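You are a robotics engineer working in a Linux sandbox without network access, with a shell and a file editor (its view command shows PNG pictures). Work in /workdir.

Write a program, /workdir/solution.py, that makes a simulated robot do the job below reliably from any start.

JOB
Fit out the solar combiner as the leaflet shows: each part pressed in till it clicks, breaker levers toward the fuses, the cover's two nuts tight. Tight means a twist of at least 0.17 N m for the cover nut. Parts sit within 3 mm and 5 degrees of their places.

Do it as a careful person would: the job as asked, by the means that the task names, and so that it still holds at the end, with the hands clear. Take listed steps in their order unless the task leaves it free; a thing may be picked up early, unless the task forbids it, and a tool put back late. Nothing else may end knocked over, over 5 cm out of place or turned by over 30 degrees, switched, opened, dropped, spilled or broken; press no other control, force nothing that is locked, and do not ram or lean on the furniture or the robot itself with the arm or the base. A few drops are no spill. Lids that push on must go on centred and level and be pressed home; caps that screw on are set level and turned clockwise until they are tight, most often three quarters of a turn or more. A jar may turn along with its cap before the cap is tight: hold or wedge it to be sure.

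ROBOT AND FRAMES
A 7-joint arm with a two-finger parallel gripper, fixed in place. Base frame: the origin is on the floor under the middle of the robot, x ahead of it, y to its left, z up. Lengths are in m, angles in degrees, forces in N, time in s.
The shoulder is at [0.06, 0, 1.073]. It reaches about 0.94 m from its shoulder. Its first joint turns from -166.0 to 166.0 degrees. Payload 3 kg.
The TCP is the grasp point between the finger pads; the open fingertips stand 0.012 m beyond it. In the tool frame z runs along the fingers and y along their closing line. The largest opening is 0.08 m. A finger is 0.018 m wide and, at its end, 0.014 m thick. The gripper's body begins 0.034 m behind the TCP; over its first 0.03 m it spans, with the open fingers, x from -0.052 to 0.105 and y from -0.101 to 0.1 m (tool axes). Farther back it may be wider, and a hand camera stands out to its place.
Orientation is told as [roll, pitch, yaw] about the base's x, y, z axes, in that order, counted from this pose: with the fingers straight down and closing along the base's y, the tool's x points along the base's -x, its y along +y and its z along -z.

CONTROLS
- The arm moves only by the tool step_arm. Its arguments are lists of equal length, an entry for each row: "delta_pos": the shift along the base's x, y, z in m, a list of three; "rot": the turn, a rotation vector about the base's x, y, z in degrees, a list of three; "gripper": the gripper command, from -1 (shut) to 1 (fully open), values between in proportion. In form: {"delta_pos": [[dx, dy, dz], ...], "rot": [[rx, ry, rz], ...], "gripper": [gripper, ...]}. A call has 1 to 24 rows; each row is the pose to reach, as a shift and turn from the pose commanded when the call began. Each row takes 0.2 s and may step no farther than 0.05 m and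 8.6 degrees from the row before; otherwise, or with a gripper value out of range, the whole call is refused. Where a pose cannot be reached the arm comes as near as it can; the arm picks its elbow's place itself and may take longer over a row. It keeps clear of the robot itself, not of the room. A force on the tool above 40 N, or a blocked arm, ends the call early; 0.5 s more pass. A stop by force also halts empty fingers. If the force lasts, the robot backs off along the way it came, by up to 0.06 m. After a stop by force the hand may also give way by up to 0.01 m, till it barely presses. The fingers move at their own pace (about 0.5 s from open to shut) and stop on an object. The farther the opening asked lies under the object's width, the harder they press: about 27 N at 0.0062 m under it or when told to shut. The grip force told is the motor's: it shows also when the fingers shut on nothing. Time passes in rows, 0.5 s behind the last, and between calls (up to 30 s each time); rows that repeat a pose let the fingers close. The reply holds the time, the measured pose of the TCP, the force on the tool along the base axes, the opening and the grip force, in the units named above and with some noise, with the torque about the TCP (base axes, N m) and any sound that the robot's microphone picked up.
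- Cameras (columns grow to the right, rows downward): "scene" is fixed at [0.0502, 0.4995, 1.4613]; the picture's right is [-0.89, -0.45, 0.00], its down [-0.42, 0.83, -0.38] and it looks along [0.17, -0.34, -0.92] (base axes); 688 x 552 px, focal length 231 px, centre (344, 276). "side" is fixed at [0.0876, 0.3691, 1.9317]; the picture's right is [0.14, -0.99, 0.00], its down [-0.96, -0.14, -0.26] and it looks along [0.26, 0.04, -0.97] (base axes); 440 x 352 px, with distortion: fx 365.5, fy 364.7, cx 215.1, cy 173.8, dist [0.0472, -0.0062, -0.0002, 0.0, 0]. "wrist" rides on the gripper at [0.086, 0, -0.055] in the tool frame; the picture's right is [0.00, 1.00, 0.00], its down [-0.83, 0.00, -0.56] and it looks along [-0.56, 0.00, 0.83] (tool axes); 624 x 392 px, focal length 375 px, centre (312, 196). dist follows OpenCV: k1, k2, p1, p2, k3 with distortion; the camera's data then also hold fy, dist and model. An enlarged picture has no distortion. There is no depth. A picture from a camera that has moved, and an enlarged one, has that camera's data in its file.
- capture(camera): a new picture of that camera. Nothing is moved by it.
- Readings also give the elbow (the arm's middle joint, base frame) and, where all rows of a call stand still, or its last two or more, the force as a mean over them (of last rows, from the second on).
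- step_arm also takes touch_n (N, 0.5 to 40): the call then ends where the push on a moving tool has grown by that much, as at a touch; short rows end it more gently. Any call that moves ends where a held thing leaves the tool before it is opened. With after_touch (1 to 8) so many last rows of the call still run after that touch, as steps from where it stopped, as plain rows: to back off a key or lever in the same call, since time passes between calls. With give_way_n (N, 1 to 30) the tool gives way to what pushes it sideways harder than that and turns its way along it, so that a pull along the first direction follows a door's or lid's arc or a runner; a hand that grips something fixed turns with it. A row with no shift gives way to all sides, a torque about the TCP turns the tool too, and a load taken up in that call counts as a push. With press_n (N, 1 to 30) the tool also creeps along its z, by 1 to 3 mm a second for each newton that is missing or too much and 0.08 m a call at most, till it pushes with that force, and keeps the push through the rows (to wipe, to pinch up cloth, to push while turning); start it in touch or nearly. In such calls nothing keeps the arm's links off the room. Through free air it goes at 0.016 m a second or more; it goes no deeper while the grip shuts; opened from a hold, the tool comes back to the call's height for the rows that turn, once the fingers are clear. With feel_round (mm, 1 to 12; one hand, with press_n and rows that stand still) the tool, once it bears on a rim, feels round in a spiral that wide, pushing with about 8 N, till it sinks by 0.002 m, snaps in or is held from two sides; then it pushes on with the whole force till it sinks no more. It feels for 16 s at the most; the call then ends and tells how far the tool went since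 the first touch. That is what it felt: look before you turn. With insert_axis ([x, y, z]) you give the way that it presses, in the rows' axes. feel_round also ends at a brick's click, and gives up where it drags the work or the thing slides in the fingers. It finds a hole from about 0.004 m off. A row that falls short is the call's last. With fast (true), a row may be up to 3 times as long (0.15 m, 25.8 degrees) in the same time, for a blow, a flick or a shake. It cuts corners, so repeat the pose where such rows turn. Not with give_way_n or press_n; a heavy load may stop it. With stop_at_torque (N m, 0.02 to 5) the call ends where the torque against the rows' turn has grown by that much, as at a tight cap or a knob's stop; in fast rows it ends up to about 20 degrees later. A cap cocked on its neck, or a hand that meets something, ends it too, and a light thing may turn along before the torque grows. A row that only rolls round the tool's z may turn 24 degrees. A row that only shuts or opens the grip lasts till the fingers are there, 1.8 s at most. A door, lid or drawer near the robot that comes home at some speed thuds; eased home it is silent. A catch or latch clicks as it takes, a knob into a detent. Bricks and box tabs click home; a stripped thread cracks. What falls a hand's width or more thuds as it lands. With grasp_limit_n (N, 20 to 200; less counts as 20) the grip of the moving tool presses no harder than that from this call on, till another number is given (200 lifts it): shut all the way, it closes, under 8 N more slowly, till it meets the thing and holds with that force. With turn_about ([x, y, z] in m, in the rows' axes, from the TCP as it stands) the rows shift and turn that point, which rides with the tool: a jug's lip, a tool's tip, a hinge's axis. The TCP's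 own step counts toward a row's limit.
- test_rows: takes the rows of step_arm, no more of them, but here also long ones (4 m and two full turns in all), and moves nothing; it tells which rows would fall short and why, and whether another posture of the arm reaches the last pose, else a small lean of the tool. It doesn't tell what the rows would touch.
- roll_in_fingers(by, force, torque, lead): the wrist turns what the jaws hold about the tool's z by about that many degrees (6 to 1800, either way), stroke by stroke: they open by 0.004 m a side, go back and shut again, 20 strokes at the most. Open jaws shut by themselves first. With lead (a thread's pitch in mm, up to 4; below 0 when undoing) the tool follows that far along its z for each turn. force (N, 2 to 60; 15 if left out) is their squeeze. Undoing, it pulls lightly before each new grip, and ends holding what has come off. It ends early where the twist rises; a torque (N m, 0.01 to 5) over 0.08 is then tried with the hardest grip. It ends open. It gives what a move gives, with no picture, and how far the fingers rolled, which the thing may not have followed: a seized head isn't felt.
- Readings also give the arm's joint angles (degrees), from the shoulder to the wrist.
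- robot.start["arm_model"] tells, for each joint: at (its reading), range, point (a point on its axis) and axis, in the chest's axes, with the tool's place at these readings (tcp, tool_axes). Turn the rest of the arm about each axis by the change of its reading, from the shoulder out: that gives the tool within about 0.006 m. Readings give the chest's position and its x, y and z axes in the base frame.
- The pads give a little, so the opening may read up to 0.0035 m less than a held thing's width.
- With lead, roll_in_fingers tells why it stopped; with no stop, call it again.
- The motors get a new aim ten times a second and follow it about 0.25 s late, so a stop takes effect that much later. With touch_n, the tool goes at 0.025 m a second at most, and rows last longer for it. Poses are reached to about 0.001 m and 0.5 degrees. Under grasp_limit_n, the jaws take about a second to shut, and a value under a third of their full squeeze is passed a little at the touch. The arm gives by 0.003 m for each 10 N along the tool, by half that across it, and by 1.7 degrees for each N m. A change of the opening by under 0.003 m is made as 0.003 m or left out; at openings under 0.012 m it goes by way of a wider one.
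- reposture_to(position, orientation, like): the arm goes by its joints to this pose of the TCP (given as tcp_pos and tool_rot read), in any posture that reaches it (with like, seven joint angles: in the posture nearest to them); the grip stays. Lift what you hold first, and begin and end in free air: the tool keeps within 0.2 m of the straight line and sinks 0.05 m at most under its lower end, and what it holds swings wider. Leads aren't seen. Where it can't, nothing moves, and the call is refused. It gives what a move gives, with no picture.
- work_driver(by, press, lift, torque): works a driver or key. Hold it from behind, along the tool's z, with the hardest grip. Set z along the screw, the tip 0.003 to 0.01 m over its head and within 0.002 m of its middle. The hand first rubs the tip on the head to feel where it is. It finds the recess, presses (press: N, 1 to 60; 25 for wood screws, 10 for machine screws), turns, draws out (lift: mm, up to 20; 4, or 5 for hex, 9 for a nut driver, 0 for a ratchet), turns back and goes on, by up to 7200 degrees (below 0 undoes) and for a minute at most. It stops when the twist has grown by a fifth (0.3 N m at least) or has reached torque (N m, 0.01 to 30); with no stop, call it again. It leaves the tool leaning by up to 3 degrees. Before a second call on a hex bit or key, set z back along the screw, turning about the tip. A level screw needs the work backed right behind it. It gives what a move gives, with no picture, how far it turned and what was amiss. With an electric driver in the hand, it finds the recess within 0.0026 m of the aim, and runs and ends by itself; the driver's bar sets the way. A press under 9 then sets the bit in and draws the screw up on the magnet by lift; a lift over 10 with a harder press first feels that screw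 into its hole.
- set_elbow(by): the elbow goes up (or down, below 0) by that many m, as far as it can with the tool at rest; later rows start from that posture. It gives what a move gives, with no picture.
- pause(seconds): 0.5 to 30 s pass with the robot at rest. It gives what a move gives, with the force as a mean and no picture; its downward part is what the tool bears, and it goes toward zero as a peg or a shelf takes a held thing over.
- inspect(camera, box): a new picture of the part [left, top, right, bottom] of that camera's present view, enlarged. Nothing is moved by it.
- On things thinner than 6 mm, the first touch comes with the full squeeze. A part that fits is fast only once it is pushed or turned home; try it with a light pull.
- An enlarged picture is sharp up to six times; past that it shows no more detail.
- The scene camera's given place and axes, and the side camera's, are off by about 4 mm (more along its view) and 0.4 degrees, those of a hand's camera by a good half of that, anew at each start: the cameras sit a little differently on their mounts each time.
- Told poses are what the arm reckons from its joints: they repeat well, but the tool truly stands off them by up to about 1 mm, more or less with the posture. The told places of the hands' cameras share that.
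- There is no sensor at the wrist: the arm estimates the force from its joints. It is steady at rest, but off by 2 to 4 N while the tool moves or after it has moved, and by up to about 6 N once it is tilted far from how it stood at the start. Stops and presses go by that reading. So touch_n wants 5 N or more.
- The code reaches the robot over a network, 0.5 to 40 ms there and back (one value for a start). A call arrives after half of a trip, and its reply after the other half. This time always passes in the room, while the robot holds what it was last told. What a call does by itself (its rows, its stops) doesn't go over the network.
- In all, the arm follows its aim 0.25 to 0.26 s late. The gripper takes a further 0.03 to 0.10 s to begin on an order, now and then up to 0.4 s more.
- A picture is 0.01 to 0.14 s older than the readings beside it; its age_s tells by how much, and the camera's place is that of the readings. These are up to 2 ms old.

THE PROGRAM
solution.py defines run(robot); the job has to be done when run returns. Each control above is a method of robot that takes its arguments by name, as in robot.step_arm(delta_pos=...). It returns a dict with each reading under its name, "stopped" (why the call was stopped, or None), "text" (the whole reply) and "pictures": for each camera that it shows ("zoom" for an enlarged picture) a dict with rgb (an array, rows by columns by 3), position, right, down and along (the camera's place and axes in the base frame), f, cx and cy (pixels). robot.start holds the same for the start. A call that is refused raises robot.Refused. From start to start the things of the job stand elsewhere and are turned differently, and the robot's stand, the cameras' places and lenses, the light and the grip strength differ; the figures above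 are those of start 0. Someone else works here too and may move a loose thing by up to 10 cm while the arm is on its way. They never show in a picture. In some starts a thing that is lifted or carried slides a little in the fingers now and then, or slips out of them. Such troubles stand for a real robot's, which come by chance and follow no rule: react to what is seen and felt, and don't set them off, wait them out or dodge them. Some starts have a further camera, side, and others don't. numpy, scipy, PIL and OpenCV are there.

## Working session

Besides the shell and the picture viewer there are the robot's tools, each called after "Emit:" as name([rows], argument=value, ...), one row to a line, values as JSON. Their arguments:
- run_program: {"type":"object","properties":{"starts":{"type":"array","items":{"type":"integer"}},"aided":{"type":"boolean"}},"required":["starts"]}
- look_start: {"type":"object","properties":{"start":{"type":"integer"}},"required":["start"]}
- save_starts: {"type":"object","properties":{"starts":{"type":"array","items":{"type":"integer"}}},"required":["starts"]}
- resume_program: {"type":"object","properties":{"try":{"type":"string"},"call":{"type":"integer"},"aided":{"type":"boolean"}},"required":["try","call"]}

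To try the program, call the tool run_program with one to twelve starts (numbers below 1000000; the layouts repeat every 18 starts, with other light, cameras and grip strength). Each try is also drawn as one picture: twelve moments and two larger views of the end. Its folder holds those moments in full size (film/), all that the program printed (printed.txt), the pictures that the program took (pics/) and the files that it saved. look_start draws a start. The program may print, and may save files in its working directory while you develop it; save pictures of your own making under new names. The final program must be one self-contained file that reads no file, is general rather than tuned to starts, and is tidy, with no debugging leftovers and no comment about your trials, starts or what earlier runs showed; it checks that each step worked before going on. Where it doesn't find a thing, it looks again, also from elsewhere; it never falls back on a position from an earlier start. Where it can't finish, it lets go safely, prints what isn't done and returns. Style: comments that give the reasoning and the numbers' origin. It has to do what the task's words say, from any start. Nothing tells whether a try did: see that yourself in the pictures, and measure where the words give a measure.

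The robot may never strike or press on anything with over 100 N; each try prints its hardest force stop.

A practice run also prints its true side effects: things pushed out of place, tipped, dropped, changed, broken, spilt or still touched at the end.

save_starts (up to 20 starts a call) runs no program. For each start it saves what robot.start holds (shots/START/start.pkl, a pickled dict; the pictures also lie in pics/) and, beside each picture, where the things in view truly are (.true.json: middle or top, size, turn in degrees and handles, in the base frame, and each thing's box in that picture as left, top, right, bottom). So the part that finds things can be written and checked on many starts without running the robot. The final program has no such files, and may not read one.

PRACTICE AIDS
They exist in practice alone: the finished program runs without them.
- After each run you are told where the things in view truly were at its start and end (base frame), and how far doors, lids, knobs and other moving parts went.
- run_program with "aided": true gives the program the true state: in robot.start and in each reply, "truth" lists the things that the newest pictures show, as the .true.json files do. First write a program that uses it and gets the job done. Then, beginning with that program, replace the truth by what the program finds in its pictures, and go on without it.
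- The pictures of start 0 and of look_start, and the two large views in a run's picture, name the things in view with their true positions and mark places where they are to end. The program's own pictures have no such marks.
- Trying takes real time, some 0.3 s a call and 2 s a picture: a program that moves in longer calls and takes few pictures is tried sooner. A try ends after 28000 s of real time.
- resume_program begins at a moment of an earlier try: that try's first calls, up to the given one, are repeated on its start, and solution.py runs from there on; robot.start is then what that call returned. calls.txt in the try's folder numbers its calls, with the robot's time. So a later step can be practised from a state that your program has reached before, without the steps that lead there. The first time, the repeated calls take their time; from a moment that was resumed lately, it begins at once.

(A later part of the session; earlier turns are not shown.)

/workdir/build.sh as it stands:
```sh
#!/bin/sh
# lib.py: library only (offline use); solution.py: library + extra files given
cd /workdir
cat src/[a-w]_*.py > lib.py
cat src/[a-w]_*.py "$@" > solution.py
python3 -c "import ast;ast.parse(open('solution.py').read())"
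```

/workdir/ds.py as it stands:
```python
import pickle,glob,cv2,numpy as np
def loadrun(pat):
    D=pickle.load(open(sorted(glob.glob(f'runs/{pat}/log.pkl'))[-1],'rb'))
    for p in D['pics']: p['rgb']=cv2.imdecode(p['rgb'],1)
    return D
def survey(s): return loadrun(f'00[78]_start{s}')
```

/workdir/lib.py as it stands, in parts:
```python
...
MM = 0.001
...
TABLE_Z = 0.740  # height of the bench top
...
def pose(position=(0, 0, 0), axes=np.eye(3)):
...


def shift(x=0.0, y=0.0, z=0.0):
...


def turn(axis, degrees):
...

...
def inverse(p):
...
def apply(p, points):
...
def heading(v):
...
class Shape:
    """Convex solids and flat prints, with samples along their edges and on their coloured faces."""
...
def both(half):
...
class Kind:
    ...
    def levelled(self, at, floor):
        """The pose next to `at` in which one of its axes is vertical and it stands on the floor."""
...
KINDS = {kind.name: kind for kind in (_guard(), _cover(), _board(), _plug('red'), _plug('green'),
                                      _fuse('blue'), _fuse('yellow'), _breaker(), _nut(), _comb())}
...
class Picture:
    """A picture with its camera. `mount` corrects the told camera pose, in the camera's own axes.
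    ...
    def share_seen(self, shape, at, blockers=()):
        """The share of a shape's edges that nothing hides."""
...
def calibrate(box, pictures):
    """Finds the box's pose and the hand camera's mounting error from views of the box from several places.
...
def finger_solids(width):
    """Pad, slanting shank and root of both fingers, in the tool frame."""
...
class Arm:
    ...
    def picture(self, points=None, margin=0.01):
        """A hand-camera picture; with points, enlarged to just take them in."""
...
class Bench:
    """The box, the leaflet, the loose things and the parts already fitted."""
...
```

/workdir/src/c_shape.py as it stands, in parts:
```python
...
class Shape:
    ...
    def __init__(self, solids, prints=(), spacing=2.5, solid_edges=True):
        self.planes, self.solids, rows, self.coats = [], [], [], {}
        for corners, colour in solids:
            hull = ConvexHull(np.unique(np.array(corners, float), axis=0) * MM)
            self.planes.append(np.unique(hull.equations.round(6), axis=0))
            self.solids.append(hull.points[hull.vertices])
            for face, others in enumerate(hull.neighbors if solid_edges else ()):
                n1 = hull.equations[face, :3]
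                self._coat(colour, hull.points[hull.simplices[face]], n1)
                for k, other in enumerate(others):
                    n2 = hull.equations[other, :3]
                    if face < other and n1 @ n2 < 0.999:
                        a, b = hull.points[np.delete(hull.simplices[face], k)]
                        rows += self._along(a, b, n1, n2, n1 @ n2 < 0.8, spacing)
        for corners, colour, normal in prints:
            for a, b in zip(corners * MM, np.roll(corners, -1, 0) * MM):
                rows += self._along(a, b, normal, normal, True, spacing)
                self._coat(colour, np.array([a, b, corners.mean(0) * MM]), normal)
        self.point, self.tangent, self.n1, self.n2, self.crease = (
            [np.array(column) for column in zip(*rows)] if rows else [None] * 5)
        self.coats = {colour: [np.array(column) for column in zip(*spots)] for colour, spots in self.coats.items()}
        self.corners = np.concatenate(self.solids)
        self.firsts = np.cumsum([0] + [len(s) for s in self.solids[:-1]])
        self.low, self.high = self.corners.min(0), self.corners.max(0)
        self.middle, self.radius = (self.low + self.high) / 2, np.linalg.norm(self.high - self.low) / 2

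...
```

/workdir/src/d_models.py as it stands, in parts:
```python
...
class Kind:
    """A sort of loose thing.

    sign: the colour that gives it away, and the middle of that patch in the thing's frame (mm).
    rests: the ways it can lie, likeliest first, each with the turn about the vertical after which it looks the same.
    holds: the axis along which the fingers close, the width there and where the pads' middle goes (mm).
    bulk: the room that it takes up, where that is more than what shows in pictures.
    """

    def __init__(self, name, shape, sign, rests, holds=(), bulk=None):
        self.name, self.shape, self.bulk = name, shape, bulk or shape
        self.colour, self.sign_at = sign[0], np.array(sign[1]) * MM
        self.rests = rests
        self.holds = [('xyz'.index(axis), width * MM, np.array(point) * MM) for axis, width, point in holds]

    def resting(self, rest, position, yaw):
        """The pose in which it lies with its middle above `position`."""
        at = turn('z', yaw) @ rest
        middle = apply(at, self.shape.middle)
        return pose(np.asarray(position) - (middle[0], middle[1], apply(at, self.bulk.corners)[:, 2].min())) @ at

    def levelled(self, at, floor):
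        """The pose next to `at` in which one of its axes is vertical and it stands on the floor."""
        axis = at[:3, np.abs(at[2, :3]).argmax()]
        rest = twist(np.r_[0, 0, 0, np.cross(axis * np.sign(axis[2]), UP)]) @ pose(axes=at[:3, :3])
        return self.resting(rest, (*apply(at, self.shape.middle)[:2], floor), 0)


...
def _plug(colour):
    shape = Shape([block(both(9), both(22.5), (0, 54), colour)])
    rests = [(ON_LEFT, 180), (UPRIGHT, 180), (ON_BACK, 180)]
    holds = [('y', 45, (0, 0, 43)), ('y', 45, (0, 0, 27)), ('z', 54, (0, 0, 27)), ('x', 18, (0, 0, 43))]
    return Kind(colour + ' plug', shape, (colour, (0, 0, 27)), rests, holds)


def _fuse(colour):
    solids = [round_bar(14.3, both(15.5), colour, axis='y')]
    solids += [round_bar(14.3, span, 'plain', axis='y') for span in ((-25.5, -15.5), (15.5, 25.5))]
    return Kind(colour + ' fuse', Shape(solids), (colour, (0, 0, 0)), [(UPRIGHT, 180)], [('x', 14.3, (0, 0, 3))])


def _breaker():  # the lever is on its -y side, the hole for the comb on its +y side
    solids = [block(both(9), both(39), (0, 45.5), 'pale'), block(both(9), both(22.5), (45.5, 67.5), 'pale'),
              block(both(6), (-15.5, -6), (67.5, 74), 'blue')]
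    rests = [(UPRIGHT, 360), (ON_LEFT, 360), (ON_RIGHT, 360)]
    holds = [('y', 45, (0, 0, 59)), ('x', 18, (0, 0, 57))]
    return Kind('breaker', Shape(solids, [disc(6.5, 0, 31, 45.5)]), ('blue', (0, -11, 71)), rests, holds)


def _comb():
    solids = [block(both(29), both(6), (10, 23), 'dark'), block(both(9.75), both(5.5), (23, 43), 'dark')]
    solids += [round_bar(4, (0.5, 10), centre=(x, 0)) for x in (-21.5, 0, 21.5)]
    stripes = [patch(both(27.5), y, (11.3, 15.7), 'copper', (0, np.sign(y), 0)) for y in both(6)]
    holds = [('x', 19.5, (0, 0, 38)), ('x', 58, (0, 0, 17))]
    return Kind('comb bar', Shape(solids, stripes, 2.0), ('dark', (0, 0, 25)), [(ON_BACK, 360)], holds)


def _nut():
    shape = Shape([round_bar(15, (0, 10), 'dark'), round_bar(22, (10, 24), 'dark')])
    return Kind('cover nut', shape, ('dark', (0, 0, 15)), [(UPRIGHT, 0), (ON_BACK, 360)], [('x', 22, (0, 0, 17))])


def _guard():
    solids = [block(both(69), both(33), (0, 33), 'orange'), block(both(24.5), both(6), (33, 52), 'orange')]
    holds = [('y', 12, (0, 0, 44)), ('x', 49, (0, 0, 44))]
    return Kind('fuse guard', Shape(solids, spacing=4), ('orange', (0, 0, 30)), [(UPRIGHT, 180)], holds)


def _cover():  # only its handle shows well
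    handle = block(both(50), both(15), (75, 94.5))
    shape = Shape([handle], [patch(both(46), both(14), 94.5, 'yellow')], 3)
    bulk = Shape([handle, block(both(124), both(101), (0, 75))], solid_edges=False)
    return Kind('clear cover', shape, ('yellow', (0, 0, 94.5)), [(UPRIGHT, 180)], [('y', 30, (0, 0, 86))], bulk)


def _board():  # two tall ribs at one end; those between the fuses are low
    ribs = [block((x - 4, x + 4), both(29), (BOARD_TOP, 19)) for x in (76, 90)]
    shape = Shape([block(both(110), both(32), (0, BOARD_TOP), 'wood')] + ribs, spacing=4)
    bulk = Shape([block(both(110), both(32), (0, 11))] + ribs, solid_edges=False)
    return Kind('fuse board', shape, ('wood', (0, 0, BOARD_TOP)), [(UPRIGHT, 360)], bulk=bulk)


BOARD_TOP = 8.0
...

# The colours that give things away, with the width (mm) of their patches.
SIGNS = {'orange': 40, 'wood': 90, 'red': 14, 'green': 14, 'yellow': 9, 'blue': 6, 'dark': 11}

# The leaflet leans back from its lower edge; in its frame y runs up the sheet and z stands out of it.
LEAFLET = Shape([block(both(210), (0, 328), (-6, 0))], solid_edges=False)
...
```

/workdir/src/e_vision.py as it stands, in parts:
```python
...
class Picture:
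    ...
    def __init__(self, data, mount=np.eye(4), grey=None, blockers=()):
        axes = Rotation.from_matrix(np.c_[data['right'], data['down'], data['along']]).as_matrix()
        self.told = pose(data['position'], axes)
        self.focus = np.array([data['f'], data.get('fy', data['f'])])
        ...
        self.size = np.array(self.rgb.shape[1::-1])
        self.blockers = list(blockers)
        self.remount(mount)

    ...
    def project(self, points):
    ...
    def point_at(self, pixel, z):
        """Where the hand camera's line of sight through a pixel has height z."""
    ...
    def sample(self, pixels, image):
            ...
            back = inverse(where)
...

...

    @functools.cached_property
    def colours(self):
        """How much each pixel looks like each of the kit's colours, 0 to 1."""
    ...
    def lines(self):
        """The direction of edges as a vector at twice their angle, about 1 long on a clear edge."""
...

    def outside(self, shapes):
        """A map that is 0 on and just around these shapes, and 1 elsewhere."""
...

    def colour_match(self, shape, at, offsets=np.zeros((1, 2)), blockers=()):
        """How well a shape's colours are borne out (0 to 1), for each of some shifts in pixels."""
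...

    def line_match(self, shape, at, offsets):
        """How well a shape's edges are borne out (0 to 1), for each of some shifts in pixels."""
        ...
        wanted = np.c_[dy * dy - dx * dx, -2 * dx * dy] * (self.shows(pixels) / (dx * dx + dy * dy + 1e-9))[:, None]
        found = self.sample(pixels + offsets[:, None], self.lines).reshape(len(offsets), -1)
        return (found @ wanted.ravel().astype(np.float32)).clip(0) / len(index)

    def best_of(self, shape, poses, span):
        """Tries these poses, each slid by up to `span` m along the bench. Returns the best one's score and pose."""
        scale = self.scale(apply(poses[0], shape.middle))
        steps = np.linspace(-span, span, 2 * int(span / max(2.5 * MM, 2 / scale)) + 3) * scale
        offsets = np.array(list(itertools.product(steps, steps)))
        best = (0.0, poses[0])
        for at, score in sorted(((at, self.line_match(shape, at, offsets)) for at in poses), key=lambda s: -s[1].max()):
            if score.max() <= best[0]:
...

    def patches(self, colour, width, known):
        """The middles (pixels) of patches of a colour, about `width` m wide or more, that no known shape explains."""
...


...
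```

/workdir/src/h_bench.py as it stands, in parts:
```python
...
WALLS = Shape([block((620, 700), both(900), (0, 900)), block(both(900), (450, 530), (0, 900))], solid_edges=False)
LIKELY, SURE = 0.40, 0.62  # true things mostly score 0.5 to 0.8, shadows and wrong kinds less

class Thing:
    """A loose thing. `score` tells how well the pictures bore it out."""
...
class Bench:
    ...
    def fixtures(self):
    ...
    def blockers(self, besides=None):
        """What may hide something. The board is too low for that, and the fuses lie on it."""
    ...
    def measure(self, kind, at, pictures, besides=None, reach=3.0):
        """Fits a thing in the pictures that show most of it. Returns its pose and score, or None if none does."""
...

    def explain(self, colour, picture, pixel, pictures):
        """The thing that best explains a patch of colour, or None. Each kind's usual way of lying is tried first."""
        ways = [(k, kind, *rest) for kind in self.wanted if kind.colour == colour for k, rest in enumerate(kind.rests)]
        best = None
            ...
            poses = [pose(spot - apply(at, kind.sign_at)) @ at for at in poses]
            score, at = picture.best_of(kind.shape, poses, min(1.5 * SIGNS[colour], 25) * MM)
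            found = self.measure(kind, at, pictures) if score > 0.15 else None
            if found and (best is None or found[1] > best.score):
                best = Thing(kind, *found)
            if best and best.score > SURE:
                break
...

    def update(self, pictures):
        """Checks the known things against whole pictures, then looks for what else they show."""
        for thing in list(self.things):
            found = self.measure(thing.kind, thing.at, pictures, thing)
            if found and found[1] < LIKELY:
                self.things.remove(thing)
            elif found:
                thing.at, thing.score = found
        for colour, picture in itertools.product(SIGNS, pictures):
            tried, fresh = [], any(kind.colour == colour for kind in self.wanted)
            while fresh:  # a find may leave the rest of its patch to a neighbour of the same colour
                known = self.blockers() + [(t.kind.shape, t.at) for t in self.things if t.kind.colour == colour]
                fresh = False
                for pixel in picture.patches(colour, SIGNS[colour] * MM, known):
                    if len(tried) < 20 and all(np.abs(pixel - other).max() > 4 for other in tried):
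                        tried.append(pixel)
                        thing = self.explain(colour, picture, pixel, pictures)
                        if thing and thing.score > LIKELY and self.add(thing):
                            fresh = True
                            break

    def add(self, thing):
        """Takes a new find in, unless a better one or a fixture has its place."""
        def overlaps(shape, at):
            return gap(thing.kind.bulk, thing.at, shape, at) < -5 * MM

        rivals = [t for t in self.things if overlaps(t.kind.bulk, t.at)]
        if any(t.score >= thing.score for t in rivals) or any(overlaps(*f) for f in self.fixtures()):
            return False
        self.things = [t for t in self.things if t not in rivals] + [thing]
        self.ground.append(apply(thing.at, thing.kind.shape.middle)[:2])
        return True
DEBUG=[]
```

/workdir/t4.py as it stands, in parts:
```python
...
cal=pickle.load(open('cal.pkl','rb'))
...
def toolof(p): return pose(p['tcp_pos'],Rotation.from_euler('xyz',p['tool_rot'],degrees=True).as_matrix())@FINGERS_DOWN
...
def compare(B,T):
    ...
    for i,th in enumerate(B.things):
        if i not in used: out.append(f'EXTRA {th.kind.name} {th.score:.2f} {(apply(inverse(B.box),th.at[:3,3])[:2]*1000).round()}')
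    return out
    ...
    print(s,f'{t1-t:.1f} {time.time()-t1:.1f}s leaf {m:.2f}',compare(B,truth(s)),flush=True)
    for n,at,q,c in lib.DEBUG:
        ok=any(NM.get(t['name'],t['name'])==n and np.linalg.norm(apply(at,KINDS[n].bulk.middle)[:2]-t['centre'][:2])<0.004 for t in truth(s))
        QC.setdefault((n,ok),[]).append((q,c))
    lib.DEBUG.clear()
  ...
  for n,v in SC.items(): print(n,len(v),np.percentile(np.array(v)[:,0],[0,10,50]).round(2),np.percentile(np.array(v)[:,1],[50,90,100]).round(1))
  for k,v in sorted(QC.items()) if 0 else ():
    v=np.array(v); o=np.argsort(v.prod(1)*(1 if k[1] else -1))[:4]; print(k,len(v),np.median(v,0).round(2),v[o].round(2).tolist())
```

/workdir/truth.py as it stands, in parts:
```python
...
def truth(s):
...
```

View /workdir/v/m.png

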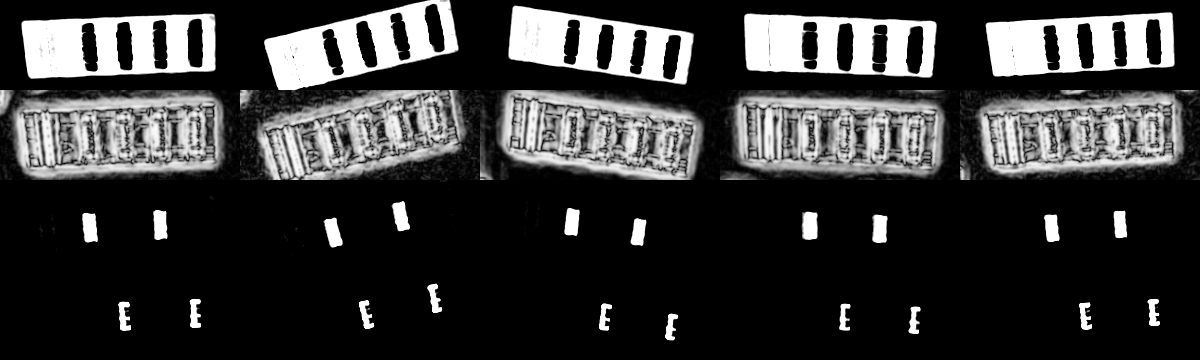

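```bash
cd /workdir && python3 - <<'EOF'
s=open('src/d_models.py').read()
s=s.replace('''    sign: the colour that gives it away, and the middle of that patch in the thing's frame (mm).''','''    sign: the colour that gives it away, about how wide that patch is and where its middle lies (mm).''')
s=s.replace("self.colour, self.sign_at = sign[0], np.array(sign[1]) * MM","self.sign, self.sign_at = (sign[0], sign[1] * MM), np.array(sign[2]) * MM")
for a,b in [("(colour, (0, 0, 27))","(colour, 22, (0, 0, 27))"),("(colour, (0, 0, 0))","(colour, 7, (0, 0, 0))"),("('blue', (0, -11, 71))","('blue', 7, (0, -11, 71))"),
("('dark', (0, 0, 25))","('dark', 12, (0, 0, 25))"),("('dark', (0, 0, 15))","('dark', 12, (0, 0, 15))"),("('orange', (0, 0, 30))","('orange', 60, (0, 0, 30))"),("('yellow', (0, 0, 94.5))","('yellow', 36, (0, 0, 94.5))"),("('wood', (0, 0, BOARD_TOP))","('wood', 90, (50, 0, BOARD_TOP))")]:
    assert a in s,a
    s=s.replace(a,b)
a=s.index("# The colours that give"); b=s.index("# The leaflet leans"); s=s[:a]+s[b:]
open('src/d_models.py','w').write(s)
s=open('src/h_bench.py').read()
s=s.replace("def explain(self, colour,","def explain(self, sign,").replace("if kind.colour == colour for k, rest","if kind.sign == sign for k, rest")
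s=s.replace("picture.best_of(kind.shape, poses, min(1.5 * SIGNS[colour], 25) * MM)","picture.best_of(kind.shape, poses, np.clip(sign[1], 12 * MM, 30 * MM), sign[0])")
s=s.replace("for colour, picture in itertools.product(SIGNS, pictures):\n            tried, fresh = [], any(kind.colour == colour for kind in self.wanted)","for sign, picture in itertools.product(dict.fromkeys(kind.sign for kind in self.wanted), pictures):\n            tried, fresh = [], True")
s=s.replace("if t.kind.colour == colour]","if t.kind.sign == sign]").replace("picture.patches(colour, SIGNS[colour] * MM, known)","picture.patches(*sign, known)").replace("self.explain(colour,","self.explain(sign,")
open('src/h_bench.py','w').write(s)
s=open('src/e_vision.py').read()
a=s.index("    @functools.cached_property\n    def lines"); b=s.index("    def outside")
s=s[:a]+'''    def lines(self, colour):
        """The direction of edges as a vector at twice their angle, about 1 long on the sharpest edge nearby."""
        if colour not in self.line_maps:
            layers = np.dstack([np.sqrt(self.rgb + 8), cv2.GaussianBlur(self.colours[colour], (0, 0), 0.8) * 2.5])
            dx, dy = (cv2.Sobel(layers, -1, *order) / 8 for order in ((1, 0), (0, 1)))
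            xx, yy, xy = (dx * dx).sum(2), (dy * dy).sum(2), (dx * dy).sum(2)
            sharpest = cv2.dilate(xx + yy, np.ones((5, 5), np.uint8)) + 0.25 ** 2
            self.line_maps[colour] = 1.4 * cv2.GaussianBlur(np.dstack([xx - yy, 2 * xy]) / sharpest[..., None], (0, 0), 1)
        return self.line_maps[colour]

'''+s[b:]
s=s.replace("        self.blockers = list(blockers)\n","        self.blockers, self.line_maps = list(blockers), {}\n")
s=s.replace("def line_match(self, shape, at, offsets):","def line_match(self, shape, at, offsets, colour):").replace("offsets[:, None], self.lines)","offsets[:, None], self.lines(colour))")
s=s.replace("def best_of(self, shape, poses, span):","def best_of(self, shape, poses, span, colour):")
s=s.replace("        for at, score in sorted(((at, self.line_match(shape, at, offsets)) for at in poses), key=lambda s: -s[1].max()):","        scored = [(at, self.line_match(shape, at, offsets, colour)) for at in poses]\n        for at, score in sorted(scored, key=lambda pair: -pair[1].max()):")
s=s.replace("2 * int(span / max(2.5 * MM, 2 / scale)) + 3)","2 * int(span / max(2 * MM, 1.5 / scale)) + 3)")
open('src/e_vision.py','w').write(s)
EOF
./build.sh; python3 t4.py | cut -c1-170
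```

```text
-44.97 0 2.2 6.7s leaf 0.69 ['MISS blue fuse [-354. -149.]', 'EXTRA fuse board 0.50 [-264. -134.]']
-44.87 1 2.0 6.4s leaf 0.66 ['MISS green plug [-181.  172.]', 'EXTRA fuse board 0.49 [-327.  -75.]']
-44.89 2 2.2 6.9s leaf 0.72 ['MISS fuse board [-299. -122.]']
-45.06 3 2.2 7.5s leaf 0.69 ['MISS blue fuse [-410. -123.]', 'MISS blue fuse [-333. -104.]', 'MISS yellow fuse [-372. -113.]']
-89.96 4 2.2 7.7s leaf 0.72 ['MISS blue fuse [-273. -121.]', 'MISS blue fuse [-353. -120.]', 'EXTRA fuse board 0.49 [-261. -121.]']
-90.0 5 2.3 6.8s leaf 0.72 ['MISS blue fuse [-374.  -56.]', 'EXTRA cover nut 0.43 [ 200. -223.]', 'EXTRA cover nut 0.46 [-297. -222.]']
-89.63 6 2.4 8.8s leaf 0.66 ['EXTRA cover nut 0.41 [-128.  -25.]', 'EXTRA cover nut 0.41 [-258. -221.]', 'EXTRA cover nut 0.42 [-321. -220.]']
-44.93 7 2.4 7.6s leaf 0.69 ['MISS yellow fuse [-288. -149.]']
-44.97 8 2.4 7.0s leaf 0.78 ['EXTRA fuse board 0.47 [-267. -135.]']
-89.94 9 2.4 7.2s leaf 0.72 ['MISS fuse guard [-210.  157.]', 'EXTRA fuse guard 0.40 [-195.  158.]']
-44.95 10 2.3 7.2s leaf 0.75 ['EXTRA fuse board 0.46 [-263. -103.]']
-89.83 11 2.3 6.7s leaf 0.75 []
-44.64 12 2.4 8.3s leaf 0.69 ['MISS comb bar [ -27. -206.]', 'EXTRA cover nut 0.50 [  -4. -195.]']
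-45.1 13 2.4 8.1s leaf 0.50 ['MISS fuse guard [-189.  149.]', 'MISS yellow fuse [-364.  -92.]', 'EXTRA fuse guard 0.40 [-190.  128.]']
-44.96 14 2.3 7.5s leaf 0.72 ['MISS blue fuse [-377. -110.]']
-45.07 15 2.4 7.4s leaf 0.69 ['MISS fuse board [-341.  -54.]']
-134.84 16 2.2 7.6s leaf 0.66 ['EXTRA fuse board 0.41 [-309.  -93.]']
-44.75 17 2.4 8.7s leaf 0.74 ['MISS blue fuse [-365.   29.]', 'MISS blue fuse [-296.   -9.]']
blue fuse 27 [0.43 0.49 0.67] [1.4 2.9 5.1]
breaker 54 [0.43 0.49 0.61] [0.8 1.5 2. ]
clear cover 18 [0.56 0.62 0.73] [1.2 1.9 2.2]
comb bar 17 [0.47 0.57 0.61] [0.8 1.7 1.9]
cover nut 36 [0.47 0.57 0.69] [1.  2.1 2.9]
fuse guard 16 [0.42 0.52 0.74] [1.3 3.4 6. ]
green plug 17 [0.56 0.6  0.68] [1.1 2.  4.8]
red plug 36 [0.5  0.58 0.7 ] [1.  2.  2.2]
yellow fuse 33 [0.42 0.45 0.59] [1.2 2.4 4.5]
fuse board 7 [0.43 0.45 0.47] [4.  5.9 6.3]
```

```bash
cd /workdir && python3 - <<'EOF'
s=open('src/e_vision.py').read()
a=s.index("    def best_of"); b=s.index("    def patches")
s=s[:a]+'''    def outline_match(self, shape, at, offsets, colour):
        """How well a colour stops at the outline of a shape's part of that colour (0 to 1), for each shift."""
        outline = cv2.convexHull(self.project(apply(at, shape.parts[colour])).astype(np.float32))[:, 0]
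        sides = np.roll(outline, -1, 0) - outline
        lengths = np.linalg.norm(sides, axis=1) + 1e-6
        ends = np.cumsum(lengths)
        along = (np.arange(32) + 0.5) / 32 * ends[-1]
        k = np.searchsorted(ends, along)
        pixels = outline[k] + sides[k] * (1 + (along - ends[k]) / lengths[k])[:, None]
        outward = 2 * sides[k, ::-1] * (1, -1) / lengths[k, None]
        inner, outer = (self.sample(pixels + side * outward + offsets[:, None], self.colours[colour]) for side in both(1))
        return (inner - outer).mean(1).clip(0)

    def best_of(self, shape, poses, span, colour):
        """Tries these poses, each slid by up to `span` m along the bench. Returns the best one's score and pose."""
        scale = self.scale(apply(poses[0], shape.middle))
        steps = np.linspace(-span, span, 2 * int(span / max(2 * MM, 1.5 / scale)) + 3) * scale
        offsets = np.array(list(itertools.product(steps, steps)))
        outlines = [(0.15 + self.outline_match(shape, at, offsets, colour), at) for at in poses]
        best = (0.0, poses[0])
        for score, at in sorted(outlines, key=lambda pair: -pair[0].max()):
            if score.max() * 0.8 <= best[0]:  # edges never match by more than that
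                break
            likely = np.argsort(-score)[:30]
            score = score[likely] * self.line_match(shape, at, offsets[likely], colour)
            if score.max() > best[0]:
                score = score * (0.3 + 0.7 * self.colour_match(shape, at, offsets[likely]))
            if score.max() > best[0]:
                middle = apply(at, shape.middle)
                moved = self.point_at(self.project(middle) + offsets[likely[score.argmax()]], middle[2])
                best = (float(score.max()), pose(moved - middle) @ at)
        return best

'''+s[b:]
open('src/e_vision.py','w').write(s)
s=open('src/c_shape.py').read()
s=s.replace("        self.corners = np.concatenate(self.solids)\n","""        self.parts = {colour: np.concatenate([part[0] for part in (*solids, *prints) if part[1] == colour]) * MM
                      for colour in self.coats}
        self.corners = np.concatenate(self.solids)
""")
open('src/c_shape.py','w').write(s)
s=open('src/h_bench.py').read()
s=s.replace("found = self.measure(kind, at, pictures) if score > 0.15 else None","found = self.measure(kind, at, pictures, reach=2.0) if score > 0.08 else None\n            if found: DEBUG[-1]+=(score,)")
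open('src/h_bench.py','w').write(s)
s=open('t4.py').read()
s=s.replace("for n,at,q,c in lib.DEBUG","for n,at,q,c,*sc in lib.DEBUG").replace(".append((q,c))",".append((q,c,*sc))").replace(" if 0 else ()","").replace("v.prod(1)*","v[:,:2].prod(1)*").replace("[:4]; print","[:3]; print").replace("<0.004","<0.005")
open('t4.py','w').write(s)
EOF
./build.sh; python3 t4.py | cut -c1-170
```

```text
-44.97 0 2.4 6.6s leaf 0.69 []
-44.87 1 2.2 6.2s leaf 0.66 ['MISS green plug [-181.  172.]', 'EXTRA fuse board 0.49 [-327.  -75.]']
-44.89 2 2.1 6.8s leaf 0.72 ['MISS fuse board [-299. -122.]']
-45.06 3 2.3 6.2s leaf 0.69 ['MISS comb bar [   9. -143.]', 'MISS fuse board [-326. -103.]']
-89.96 4 2.4 6.2s leaf 0.72 ['MISS comb bar [-115. -198.]', 'EXTRA fuse board 0.48 [-261. -121.]']
-90.0 5 2.2 6.1s leaf 0.72 ['EXTRA cover nut 0.48 [-297. -222.]']
-89.63 6 2.4 7.5s leaf 0.66 ['MISS comb bar [-164.  -33.]']
-44.93 7 2.4 7.3s leaf 0.69 ['MISS fuse board [-243. -141.]']
-44.97 8 2.2 6.6s leaf 0.78 ['EXTRA fuse board 0.48 [-266. -135.]']
-89.94 9 2.4 6.7s leaf 0.72 ['MISS comb bar [   0. -142.]', 'MISS fuse guard [-210.  157.]', 'EXTRA fuse guard 0.40 [-195.  158.]']
-44.95 10 2.5 7.3s leaf 0.75 ['MISS yellow fuse [-312.  -92.]']
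-89.83 11 2.4 6.6s leaf 0.75 ['MISS fuse board [-292.  -54.]', 'EXTRA cover nut 0.46 [-166.  121.]']
-44.64 12 2.5 7.4s leaf 0.69 ['MISS comb bar [ -27. -206.]']
-45.1 13 2.5 7.9s leaf 0.50 ['MISS comb bar [-429.   30.]', 'EXTRA cover nut 0.54 [-401.   27.]', 'EXTRA cover nut 0.59 [-411.   37.]']
-44.96 14 2.4 6.2s leaf 0.72 ['MISS comb bar [-417.   -9.]', 'MISS fuse board [-291. -107.]', 'EXTRA cover nut 0.41 [-403.  -12.]', 'EXTRA cover nut 0.54 [-428.    3.]']
-45.07 15 2.5 6.7s leaf 0.69 []
-134.84 16 2.4 7.0s leaf 0.66 ['MISS comb bar [-220. -169.]', 'EXTRA fuse board 0.41 [-309.  -93.]']
-44.75 17 2.5 8.5s leaf 0.74 ['EXTRA fuse board 0.50 [-290.  -11.]']
blue fuse 36 [0.41 0.47 0.6 ] [1.6 3.  5.1]
breaker 54 [0.43 0.49 0.61] [0.8 1.7 2.2]
clear cover 18 [0.57 0.62 0.73] [1.2 1.9 2.1]
comb bar 10 [0.43 0.57 0.62] [0.7 2.5 9.4]
cover nut 36 [0.44 0.58 0.71] [1.  2.  3.1]
fuse guard 17 [0.49 0.61 0.74] [1.2 2.4 3.9]
green plug 17 [0.56 0.61 0.69] [1.1 1.9 2. ]
red plug 36 [0.51 0.58 0.69] [1.  2.  2.2]
yellow fuse 35 [0.43 0.45 0.56] [1.5 4.5 5. ]
fuse board 4 [0.45 0.45 0.46] [5.4 6.1 6.3]
('blue fuse', False) 31 [0.29 0.71 0.09] [[0.52, 0.74, 0.08], [0.54, 0.64, 0.12], [0.47, 0.73, 0.1]]
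('blue fuse', True) 41 [0.64 0.68 0.11] [[0.46, 0.52, 0.09], [0.43, 0.56, 0.1], [0.45, 0.63, 0.1]]
('breaker', False) 73 [0.24 0.7  0.1 ] [[0.54, 0.63, 0.09], [0.47, 0.66, 0.09], [0.31, 0.85, 0.11]]
('breaker', True) 58 [0.6  0.94 0.4 ] [[0.14, 0.72, 0.09], [0.15, 0.75, 0.11], [0.16, 0.75, 0.11]]
('clear cover', True) 18 [0.73 1.   0.68] [[0.57, 1.0, 0.72], [0.62, 1.0, 0.48], [0.62, 1.0, 0.78]]
('comb bar', False) 33 [0.27 0.48 0.09] [[0.5, 0.86, 0.08], [0.43, 0.78, 0.08], [0.32, 0.7, 0.1]]
('comb bar', True) 9 [0.62 0.87 0.15] [[0.6, 0.83, 0.16], [0.59, 0.86, 0.13], [0.61, 0.85, 0.17]]
('cover nut', False) 297 [0.23 0.92 0.11] [[0.58, 0.97, 0.25], [0.59, 0.96, 0.11], [0.58, 0.94, 0.09]]
('cover nut', True) 44 [0.68 0.99 0.44] [[0.35, 0.37, 0.17], [0.19, 0.83, 0.11], [0.22, 0.97, 0.2]]
('fuse board', False) 16 [0.46 0.97 0.33] [[0.52, 0.97, 0.37], [0.5, 0.98, 0.43], [0.49, 0.98, 0.3]]
('fuse board', True) 5 [0.47 0.95 0.29] [[0.56, 0.76, 0.27], [0.45, 0.98, 0.34], [0.46, 0.95, 0.28]]
('fuse guard', False) 2 [0.4  0.95 0.12] [[0.4, 1.0, 0.13], [0.4, 0.89, 0.1]]
('fuse guard', True) 17 [0.74 0.99 0.47] [[0.49, 0.97, 0.43], [0.54, 0.96, 0.12], [0.66, 0.99, 0.56]]
('green plug', False) 3 [0.34 0.9  0.15] [[0.35, 0.92, 0.14], [0.34, 0.9, 0.21], [0.23, 0.83, 0.15]]
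('green plug', True) 18 [0.68 0.99 0.62] [[0.25, 0.82, 0.11], [0.56, 1.0, 0.26], [0.58, 0.96, 0.49]]
('red plug', False) 15 [0.26 0.94 0.15] [[0.33, 0.91, 0.12], [0.29, 1.0, 0.19], [0.31, 0.93, 0.12]]
('red plug', True) 39 [0.69 1.   0.63] [[0.2, 0.82, 0.12], [0.2, 1.0, 0.25], [0.31, 0.8, 0.11]]
('yellow fuse', False) 3 [0.37 0.79 0.12] [[0.46, 0.82, 0.12], [0.37, 0.79, 0.14], [0.29, 0.51, 0.1]]
('yellow fuse', True) 46 [0.57 0.83 0.15] [[0.37, 0.32, 0.24], [0.42, 0.29, 0.15], [0.5, 0.28, 0.23]]
```

```bash
cd /workdir && python3 - <<'EOF'
s=open('src/e_vision.py').read()
a=s.index("        outlines = ["); b=s.index("            if score.max() > best[0]:\n                middle")
s=s[:a]+'''        scores = [self.line_match(shape, at, offsets, colour) for at in poses]
        if colour != 'dark':  # shadows run on from dark things
            scores = [(score + self.outline_match(shape, at, offsets, colour)) / 2 for score, at in zip(scores, poses)]
        best = (0.0, poses[0])
        for score, at in sorted(zip(scores, poses), key=lambda pair: -pair[0].max()):
            if score.max() <= best[0]:
                break
            likely = np.argsort(-score)[:30]
            score = score[likely] * (0.3 + 0.7 * self.colour_match(shape, at, offsets[likely]))
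'''+s[b:]
open('src/e_vision.py','w').write(s)
s=open('src/h_bench.py').read()
s=s.replace("if score > 0.08 else None","if score > 0.14 else None")
s=s.replace('''        for thing in list(self.things):
            found = self.measure(thing.kind, thing.at, pictures, thing)
            if found and found[1] < LIKELY:
                self.things.remove(thing)
            elif found:
                thing.at, thing.score = found
''','''        doubtful = []
        for thing in list(self.things):
            found = self.measure(thing.kind, thing.at, pictures, thing)
            if found:
                thing.at, thing.score = found
                if thing.score < SURE:  # it may have been moved, or be something else
                    self.things.remove(thing)
                    doubtful.append(thing)
''')
s=s.replace('''                            fresh = True
                            break
''','''                            fresh = True
                            break
        for thing in doubtful:
            if thing.score > LIKELY:
                self.add(thing)
''')
s=s.replace("LIKELY, SURE = 0.40, 0.62","LIKELY, SURE = 0.35, 0.62")
open('src/h_bench.py','w').write(s)
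EOF
./build.sh; python3 t4.py | cut -c1-170 | grep -v "^('.*\(plug\|guard\|cover'\)"
```

```text
-44.97 0 2.4 8.5s leaf 0.69 []
-44.87 1 2.6 8.1s leaf 0.66 ['MISS green plug [-181.  172.]', 'EXTRA fuse board 0.47 [-357.  -74.]', 'EXTRA cover nut 0.39 [-241. -228.]']
-44.89 2 2.2 8.3s leaf 0.72 ['MISS fuse board [-299. -122.]']
-45.06 3 2.7 8.2s leaf 0.69 ['MISS fuse board [-326. -103.]']
-89.96 4 2.3 8.0s leaf 0.72 ['EXTRA fuse board 0.48 [-261. -121.]']
-90.0 5 2.3 7.4s leaf 0.72 ['EXTRA cover nut 0.51 [ 200. -222.]', 'EXTRA cover nut 0.36 [142. 266.]', 'EXTRA cover nut 0.48 [-297. -222.]']
-89.63 6 2.3 9.4s leaf 0.66 ['EXTRA cover nut 0.37 [-127.  -28.]', 'EXTRA cover nut 0.46 [-258. -221.]', 'EXTRA cover nut 0.40 [-322. -219.]']
-44.93 7 2.3 9.2s leaf 0.69 ['MISS fuse board [-243. -141.]', 'EXTRA cover nut 0.39 [ 470. -222.]', 'EXTRA cover nut 0.51 [ 218. -215.]', 'EXTRA cover nut 0.35 [-379.  -2
-44.97 8 2.4 8.0s leaf 0.78 ['EXTRA fuse board 0.48 [-266. -135.]']
-89.94 9 2.5 8.3s leaf 0.72 ['MISS fuse board [-320.  -82.]', 'MISS fuse guard [-210.  157.]', 'EXTRA fuse guard 0.40 [-195.  158.]', 'EXTRA cover nut 0.38 [ -14. -126.]'
-44.95 10 2.4 9.0s leaf 0.75 ['EXTRA cover nut 0.36 [ -36. -153.]']
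-89.83 11 2.4 7.6s leaf 0.75 ['MISS fuse board [-292.  -54.]', 'EXTRA cover nut 0.36 [ 317. -154.]']
-44.64 12 2.3 9.6s leaf 0.69 ['MISS comb bar [ -27. -206.]', 'EXTRA cover nut 0.39 [ 156. -170.]', 'EXTRA cover nut 0.50 [  -3. -195.]']
-45.1 13 2.2 8.8s leaf 0.50 ['MISS fuse guard [-189.  149.]', 'EXTRA fuse guard 0.40 [-190.  128.]', 'EXTRA cover nut 0.40 [-145.  218.]']
-44.96 14 2.2 7.3s leaf 0.72 ['MISS fuse board [-291. -107.]', 'EXTRA fuse board 0.47 [-324. -108.]']
-45.07 15 2.3 7.9s leaf 0.69 ['EXTRA cover nut 0.37 [ -21. -137.]']
-134.84 16 2.3 7.7s leaf 0.66 ['MISS fuse guard [-270.  163.]', 'EXTRA fuse guard 0.39 [-266.  142.]', 'EXTRA cover nut 0.47 [-216. -222.]']
-44.75 17 2.3 9.5s leaf 0.74 ['EXTRA fuse board 0.39 [-286.  -14.]']
blue fuse 36 [0.41 0.48 0.6 ] [1.5 2.6 3.4]
breaker 54 [0.43 0.49 0.61] [0.8 1.7 2.2]
clear cover 18 [0.57 0.62 0.73] [1.2 1.9 2.1]
comb bar 17 [0.48 0.58 0.61] [0.8 1.7 1.9]
cover nut 36 [0.44 0.58 0.71] [1.  2.  3.1]
fuse guard 15 [0.49 0.59 0.74] [1.2 2.5 3.9]
green plug 17 [0.56 0.61 0.72] [1.1 1.9 4.3]
red plug 36 [0.51 0.58 0.69] [1.  2.  2.2]
yellow fuse 36 [0.36 0.44 0.56] [1.6 4.5 5.7]
fuse board 3 [0.43 0.44 0.46] [3.7 4.9 5.2]
('blue fuse', False) 60 [0.27 0.71 0.24] [[0.55, 0.69, 0.24], [0.47, 0.73, 0.25], [0.44, 0.74, 0.24]]
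('blue fuse', True) 43 [0.64 0.68 0.27] [[0.38, 0.57, 0.21], [0.38, 0.57, 0.21], [0.45, 0.52, 0.19]]
('breaker', False) 159 [0.18 0.72 0.29] [[0.4, 0.79, 0.41], [0.28, 0.96, 0.52], [0.26, 0.93, 0.4]]
('breaker', True) 55 [0.6  0.94 0.64] [[0.15, 0.75, 0.38], [0.43, 0.93, 0.59], [0.43, 0.95, 0.54]]
('comb bar', False) 129 [0.29 0.53 0.15] [[0.35, 0.74, 0.22], [0.3, 0.85, 0.17], [0.33, 0.72, 0.17]]
('comb bar', True) 17 [0.61 0.85 0.34] [[0.48, 0.82, 0.33], [0.56, 0.85, 0.31], [0.6, 0.83, 0.39]]
('cover nut', False) 545 [0.22 0.87 0.19] [[0.61, 0.97, 0.16], [0.58, 0.97, 0.34], [0.51, 1.0, 0.16]]
('cover nut', True) 44 [0.68 0.99 0.5 ] [[0.35, 0.37, 0.24], [0.19, 0.83, 0.2], [0.19, 0.96, 0.28]]
('fuse board', False) 14 [0.46 0.97 0.53] [[0.52, 0.97, 0.57], [0.5, 0.98, 0.59], [0.47, 1.0, 0.52]]
('fuse board', True) 6 [0.46 0.94 0.49] [[0.42, 0.75, 0.51], [0.43, 0.97, 0.45], [0.56, 0.76, 0.47]]
('yellow fuse', False) 6 [0.4  0.8  0.35] [[0.52, 0.8, 0.38], [0.46, 0.82, 0.36], [0.44, 0.83, 0.34]]
('yellow fuse', True) 46 [0.58 0.84 0.46] [[0.45, 0.22, 0.53], [0.37, 0.32, 0.58], [0.7, 0.24, 0.56]]
```

```bash
cd /workdir && cat > t8.py <<'EOF'
from t4 import *
for s in (2,3,11,14):
    D=survey(s); box,mount,g=cal[s]
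    P=[Picture(p,mount,g) for p in D['pics']]; box,mount=calibrate(box,P); p=P[5]
    T=truth(s); t=[t for t in T if t['name']=='fuse board'][0]; K=KINDS['fuse board']
    at=pose((*t['centre'][:2],TABLE_Z))@turn('z',t['yaw']); B=Bench(box)
    poses=[at@turn('z',a) for a in np.arange(0,360,2.5)]
    sc,a2=p.best_of(K.shape,poses,.03,'wood')
    a3,q=B.measure(K,a2,P[3:],reach=2)
    print(s,round(sc,2),((inverse(at)@a2)[:3,3]*1000).round(1),((inverse(at)@a3)[:3,3]*1000).round(1),round(q,2),[ (apply(inverse(at),p.point_at(x,.748))*1000).round() for x in p.patches('wood',.09,[])])
    print(((inverse(at)@K.levelled(at,TABLE_Z))[:3,3]*1000).round(1))
EOF
python3 t8.py
```

```text
2 0.61 [0. 0. 0.] [ 0.1  1.1 -0.2] 0.69 [array([55.,  0.,  8.])]
[0. 0. 0.]
3 0.63 [0. 0. 0.] [-0.7  0.2 -0.3] 0.67 [array([51., -1.,  8.])]
[0. 0. 0.]
11 0.59 [-0.2 -1.9  0. ] [-0.5 -1.2 -0.2] 0.68 [array([51., -2.,  8.])]
[0. 0. 0.]
14 0.57 [ 9.4 -0.3  0. ] [8.4 0.4 0.3] 0.54 [array([40., -1.,  8.])]
[0. 0. 0.]
```

```bash
cd /workdir && python3 - <<'EOF'
s=open('src/e_vision.py').read()
a=s.index("        best = (0.0, poses[0])"); b=s.index("    def patches")
s=s[:a]+'''        finds = []
        for score, at in sorted(zip(scores, poses), key=lambda pair: -pair[0].max())[:6]:
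            likely = np.argsort(-score)[:30]
            score = score[likely] * (0.3 + 0.7 * self.colour_match(shape, at, offsets[likely]))
            finds += [(value, at, offsets[k]) for value, k in zip(score, likely)]
        finds.sort(key=lambda find: -find[0])
        chosen = []
        for value, at, offset in finds:
            if value < max(0.15, 0.8 * finds[0][0]) or len(chosen) == 3:
                break
            middle = apply(at, shape.middle)
            at = pose(self.point_at(self.project(middle) + offset, middle[2]) - middle) @ at
            if all(np.abs(apply(at - other, shape.corners)).max() > 3.5 * MM for other in chosen):
                chosen.append(at)
        return chosen

'''+s[b:]
s=s.replace('''def best_of(self, shape, poses, span, colour):
        """Tries these poses, each slid by up to `span` m along the bench. Returns the best one's score and pose."""''','''def likeliest(self, shape, poses, span, colour):
        """Tries these poses, each slid by up to `span` m along the bench. Returns the few that match best."""''')
open('src/e_vision.py','w').write(s)
s=open('src/h_bench.py').read()
a=s.index("            score, at = picture.best_of"); b=s.index("            if best and best.score > SURE")
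s=s[:a]+'''            for at in picture.likeliest(kind.shape, poses, np.clip(sign[1], 12 * MM, 30 * MM), sign[0]):
                found = self.measure(kind, at, pictures, reach=2.0)
                if found and (best is None or found[1] > best.score):
                    best = Thing(kind, *found)
'''+s[b:]
open('src/h_bench.py','w').write(s)
s=open('t4.py').read()
s=s.replace("sorted(QC.items()):","sorted(QC.items()) if 0 else ():").replace("if i not in used: out","if i not in used and th.score>.42: out")
open('t4.py','w').write(s)
EOF
./build.sh; python3 t4.py | cut -c1-170
```

```text
-44.97 0 2.2 8.8s leaf 0.69 []
-44.87 1 2.2 7.8s leaf 0.66 ['EXTRA fuse board 0.58 [-333.  -75.]']
-44.89 2 2.2 8.0s leaf 0.72 []
-45.06 3 2.0 7.4s leaf 0.69 ['MISS fuse board [-326. -103.]']
-89.96 4 2.1 7.2s leaf 0.72 ['EXTRA fuse board 0.50 [-256. -121.]']
-90.0 5 2.1 6.7s leaf 0.72 ['EXTRA cover nut 0.51 [ 200. -222.]', 'EXTRA cover nut 0.48 [-297. -222.]']
-89.63 6 2.2 9.4s leaf 0.66 ['EXTRA cover nut 0.46 [-258. -221.]']
-44.93 7 2.2 11.1s leaf 0.69 ['MISS fuse board [-243. -141.]']
-44.97 8 2.2 8.4s leaf 0.78 ['EXTRA fuse board 0.61 [-274. -135.]']
-89.94 9 2.3 11.1s leaf 0.72 ['MISS fuse guard [-210.  157.]', 'EXTRA cover nut 0.50 [ -10. -120.]']
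-44.95 10 3.0 12.3s leaf 0.75 ['EXTRA fuse board 0.53 [-270. -101.]']
-89.83 11 3.6 12.4s leaf 0.75 ['MISS fuse board [-292.  -54.]', 'EXTRA fuse board 0.47 [-281.  -55.]', 'EXTRA cover nut 0.46 [-166.  122.]']
-44.64 12 3.2 13.8s leaf 0.69 ['MISS comb bar [ -27. -206.]', 'EXTRA cover nut 0.50 [  -3. -195.]']
-45.1 13 2.5 10.1s leaf 0.50 ['MISS fuse board [-319.  -83.]', 'MISS fuse guard [-189.  149.]', 'EXTRA fuse guard 0.46 [-190.  134.]', 'EXTRA fuse board 0.50 [-336.  -88.
-44.96 14 2.4 8.5s leaf 0.72 ['MISS fuse board [-291. -107.]']
-45.07 15 2.6 12.2s leaf 0.69 []
-134.84 16 3.2 11.6s leaf 0.66 ['MISS fuse guard [-270.  163.]']
-44.75 17 3.3 12.3s leaf 0.74 ['EXTRA fuse board 0.50 [-290.  -11.]']
blue fuse 36 [0.37 0.47 0.61] [1.5 3.  6.1]
breaker 54 [0.43 0.49 0.61] [0.8 1.5 2.2]
clear cover 18 [0.57 0.62 0.73] [1.2 1.9 2.1]
comb bar 17 [0.48 0.58 0.61] [0.8 1.7 1.9]
cover nut 36 [0.44 0.58 0.71] [1.  2.  3.1]
fuse guard 15 [0.49 0.59 0.74] [1.2 2.5 3.9]
green plug 18 [0.56 0.61 0.7 ] [1.1 2.7 6.7]
red plug 36 [0.51 0.58 0.7 ] [1.  2.  2.2]
yellow fuse 36 [0.44 0.47 0.58] [1.5 4.5 5.8]
fuse board 4 [0.45 0.45 0.49] [4.3 6.1 6.3]
```

```bash
cd /workdir && python3 - <<'EOF'
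s=open('src/h_bench.py').read()
a=s.index("        for sign, picture in"); b=s.index("        for thing in doubtful:")
s=s[:a]+'''        for sign, picture in itertools.product(dict.fromkeys(kind.sign for kind in self.wanted), pictures):
            self.search(sign, picture, pictures)
'''+s[b:]
s=s.replace("    def update(self, pictures):",'''    def search(self, sign, picture, pictures):
        """Explains one picture's patches of a colour. Doubtful finds from other pictures are tried afresh."""
        known = self.blockers() + [(t.kind.shape, t.at) for t in self.things if t.kind.sign == sign and t.score > SURE]
        known = [(shape, at) for shape, at in known
                 if not any(at is t.at and t.kind.sign == sign and t.score <= SURE for t in self.things)]
        tried, pixels = [], picture.patches(*sign, known)
        while len(tried) < 20:
            pixels = [p for p in pixels if all(np.abs(p - other).max() > 4 for other in tried)]
            if not pixels:
                break
            tried.append(pixels[0])
            thing = self.explain(sign, picture, pixels[0], pictures)
            if thing and thing.score > LIKELY:
                self.add(thing)
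                known.append((thing.kind.shape, thing.at))
                pixels = picture.patches(*sign, known)  # the rest of the patch may be a neighbour of the same colour

    def update(self, pictures):''')
s=s.replace('''        known = self.blockers() + [(t.kind.shape, t.at) for t in self.things if t.kind.sign == sign and t.score > SURE]
        known = [(shape, at) for shape, at in known
                 if not any(at is t.at and t.kind.sign == sign and t.score <= SURE for t in self.things)]
''','''        known = [t for t in self.things if t.score > SURE and (t.kind.sign == sign or t.kind.name != 'fuse board')]
        known = self.fixtures() + [(t.kind.shape, t.at) for t in known + self.fitted]
''')
s=s.replace('''        if any(t.score >= thing.score for t in rivals) or any(overlaps(*f) for f in self.fixtures()):
            return False
        self.things = [t for t in self.things if t not in rivals] + [thing]
        self.ground.append(apply(thing.at, thing.kind.shape.middle)[:2])
        return True
''','''        if all(t.score < thing.score for t in rivals) and not any(overlaps(*f) for f in self.fixtures()):
            self.things = [t for t in self.things if t not in rivals] + [thing]
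''')
open('src/h_bench.py','w').write(s)
EOF
./build.sh; python3 t4.py | cut -c1-170
```

```text
-44.97 0 2.4 11.4s leaf 0.69 []
-44.87 1 2.2 9.0s leaf 0.66 ['EXTRA fuse board 0.58 [-333.  -75.]']
-44.89 2 2.2 10.3s leaf 0.72 []
-45.06 3 2.2 9.6s leaf 0.69 ['MISS fuse board [-326. -103.]']
-89.96 4 2.2 9.3s leaf 0.72 ['EXTRA fuse board 0.51 [-256. -121.]']
-90.0 5 2.2 9.3s leaf 0.72 ['EXTRA cover nut 0.51 [ 200. -222.]', 'EXTRA cover nut 0.48 [-297. -222.]']
-89.63 6 2.2 11.6s leaf 0.66 ['EXTRA cover nut 0.46 [-258. -221.]']
-44.93 7 2.3 12.6s leaf 0.69 ['MISS fuse board [-243. -141.]']
-44.97 8 2.2 8.9s leaf 0.78 ['EXTRA fuse board 0.61 [-274. -135.]']
-89.94 9 2.2 11.1s leaf 0.72 ['MISS fuse guard [-210.  157.]', 'EXTRA cover nut 0.50 [ -10. -120.]']
-44.95 10 2.1 11.0s leaf 0.75 ['MISS breaker [ 172. -151.]', 'EXTRA fuse board 0.53 [-270. -101.]', 'EXTRA cover nut 0.63 [ 178. -170.]']
-89.83 11 2.2 8.3s leaf 0.75 ['MISS fuse board [-292.  -54.]', 'EXTRA fuse board 0.47 [-281.  -55.]', 'EXTRA cover nut 0.46 [-166.  122.]']
-44.64 12 2.1 11.0s leaf 0.69 ['MISS comb bar [ -27. -206.]', 'MISS green plug [-333. -181.]', 'EXTRA green plug 0.89 [-321. -154.]', 'EXTRA cover nut 0.50 [  -3. -195.]'
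-45.1 13 2.1 9.4s leaf 0.50 ['MISS fuse board [-319.  -83.]', 'MISS fuse guard [-189.  149.]', 'EXTRA fuse guard 0.46 [-190.  134.]', 'EXTRA fuse board 0.50 [-336.  -88.]
-44.96 14 2.1 8.4s leaf 0.72 ['MISS fuse board [-291. -107.]']
-45.07 15 2.1 9.7s leaf 0.69 []
-134.84 16 2.0 10.7s leaf 0.66 ['MISS fuse guard [-270.  163.]']
-44.75 17 2.1 11.2s leaf 0.74 ['EXTRA fuse board 0.52 [-290.  -11.]']
blue fuse 36 [0.37 0.48 0.61] [1.4 2.6 6.1]
breaker 53 [0.43 0.51 0.61] [0.8 1.5 2.2]
clear cover 18 [0.57 0.62 0.73] [1.2 1.9 2.1]
comb bar 17 [0.48 0.58 0.61] [0.8 1.7 1.9]
cover nut 36 [0.44 0.58 0.71] [1.  2.  3.1]
fuse guard 15 [0.49 0.6  0.74] [1.2 2.3 2.8]
green plug 17 [0.56 0.61 0.69] [1.1 1.9 6.7]
red plug 36 [0.51 0.58 0.7 ] [1.  2.  2.2]
yellow fuse 36 [0.44 0.47 0.58] [1.4 3.9 5.7]
fuse board 4 [0.45 0.45 0.5 ] [4.3 6.1 6.3]
```

```bash
cd /workdir && cat > t8.py <<'EOF'
from t4 import *
for s in (14,7):
    D=survey(s); box,mount,g=cal[s]
    P=[Picture(p,mount,g,[(Shape(finger_solids(p['width']),solid_edges=False),toolof(p))]) for p in D['pics']]; box,mount=calibrate(box,P); p=P[5]
    T=truth(s); t=[t for t in T if t['name']=='fuse board'][0]; K=KINDS['fuse board']
    at=pose((*t['centre'][:2],TABLE_Z))@turn('z',t['yaw']); B=Bench(box)
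    print([round(q.share_seen(K.shape,at),2) for q in P[3:]],B.measure(K,at,P[3:])[1]); lib.DEBUG.clear()
    B.search(K.sign,p,P[3:])
    for n,a,q,c in lib.DEBUG: print(s,((inverse(at)@a)[:3,3]*1000).round(1),round(heading((inverse(at)@a)[:,0])),round(q,2),round(c,2))
    print([(apply(inverse(at),p.point_at(x,.748))*1000).round() for x in p.patches('wood',.09,B.fixtures())])
EOF
python3 t8.py
```

```text
[np.float64(0.0), np.float64(0.87), np.float64(1.0)] 0.45035471997997883
14 [10.7  0.4 -0.1] 0 0.48 0.84
14 [-0.9  0.4  0.6] 0 0.59 0.75
14 [-24.3   0.3  -0.1] 0 0.44 0.93
[array([40., -1.,  8.])]
[np.float64(0.0), np.float64(1.0), np.float64(1.0)] 0.5819113643534889
7 [-0.6 -0.3  0.2] 0 0.54 0.74
7 [10.9 -0.4 -0.5] 0 0.5 0.99
7 [ 0.9 -0.3  0.2] 0 0.49 0.79
[array([54.,  0.,  8.])]
```

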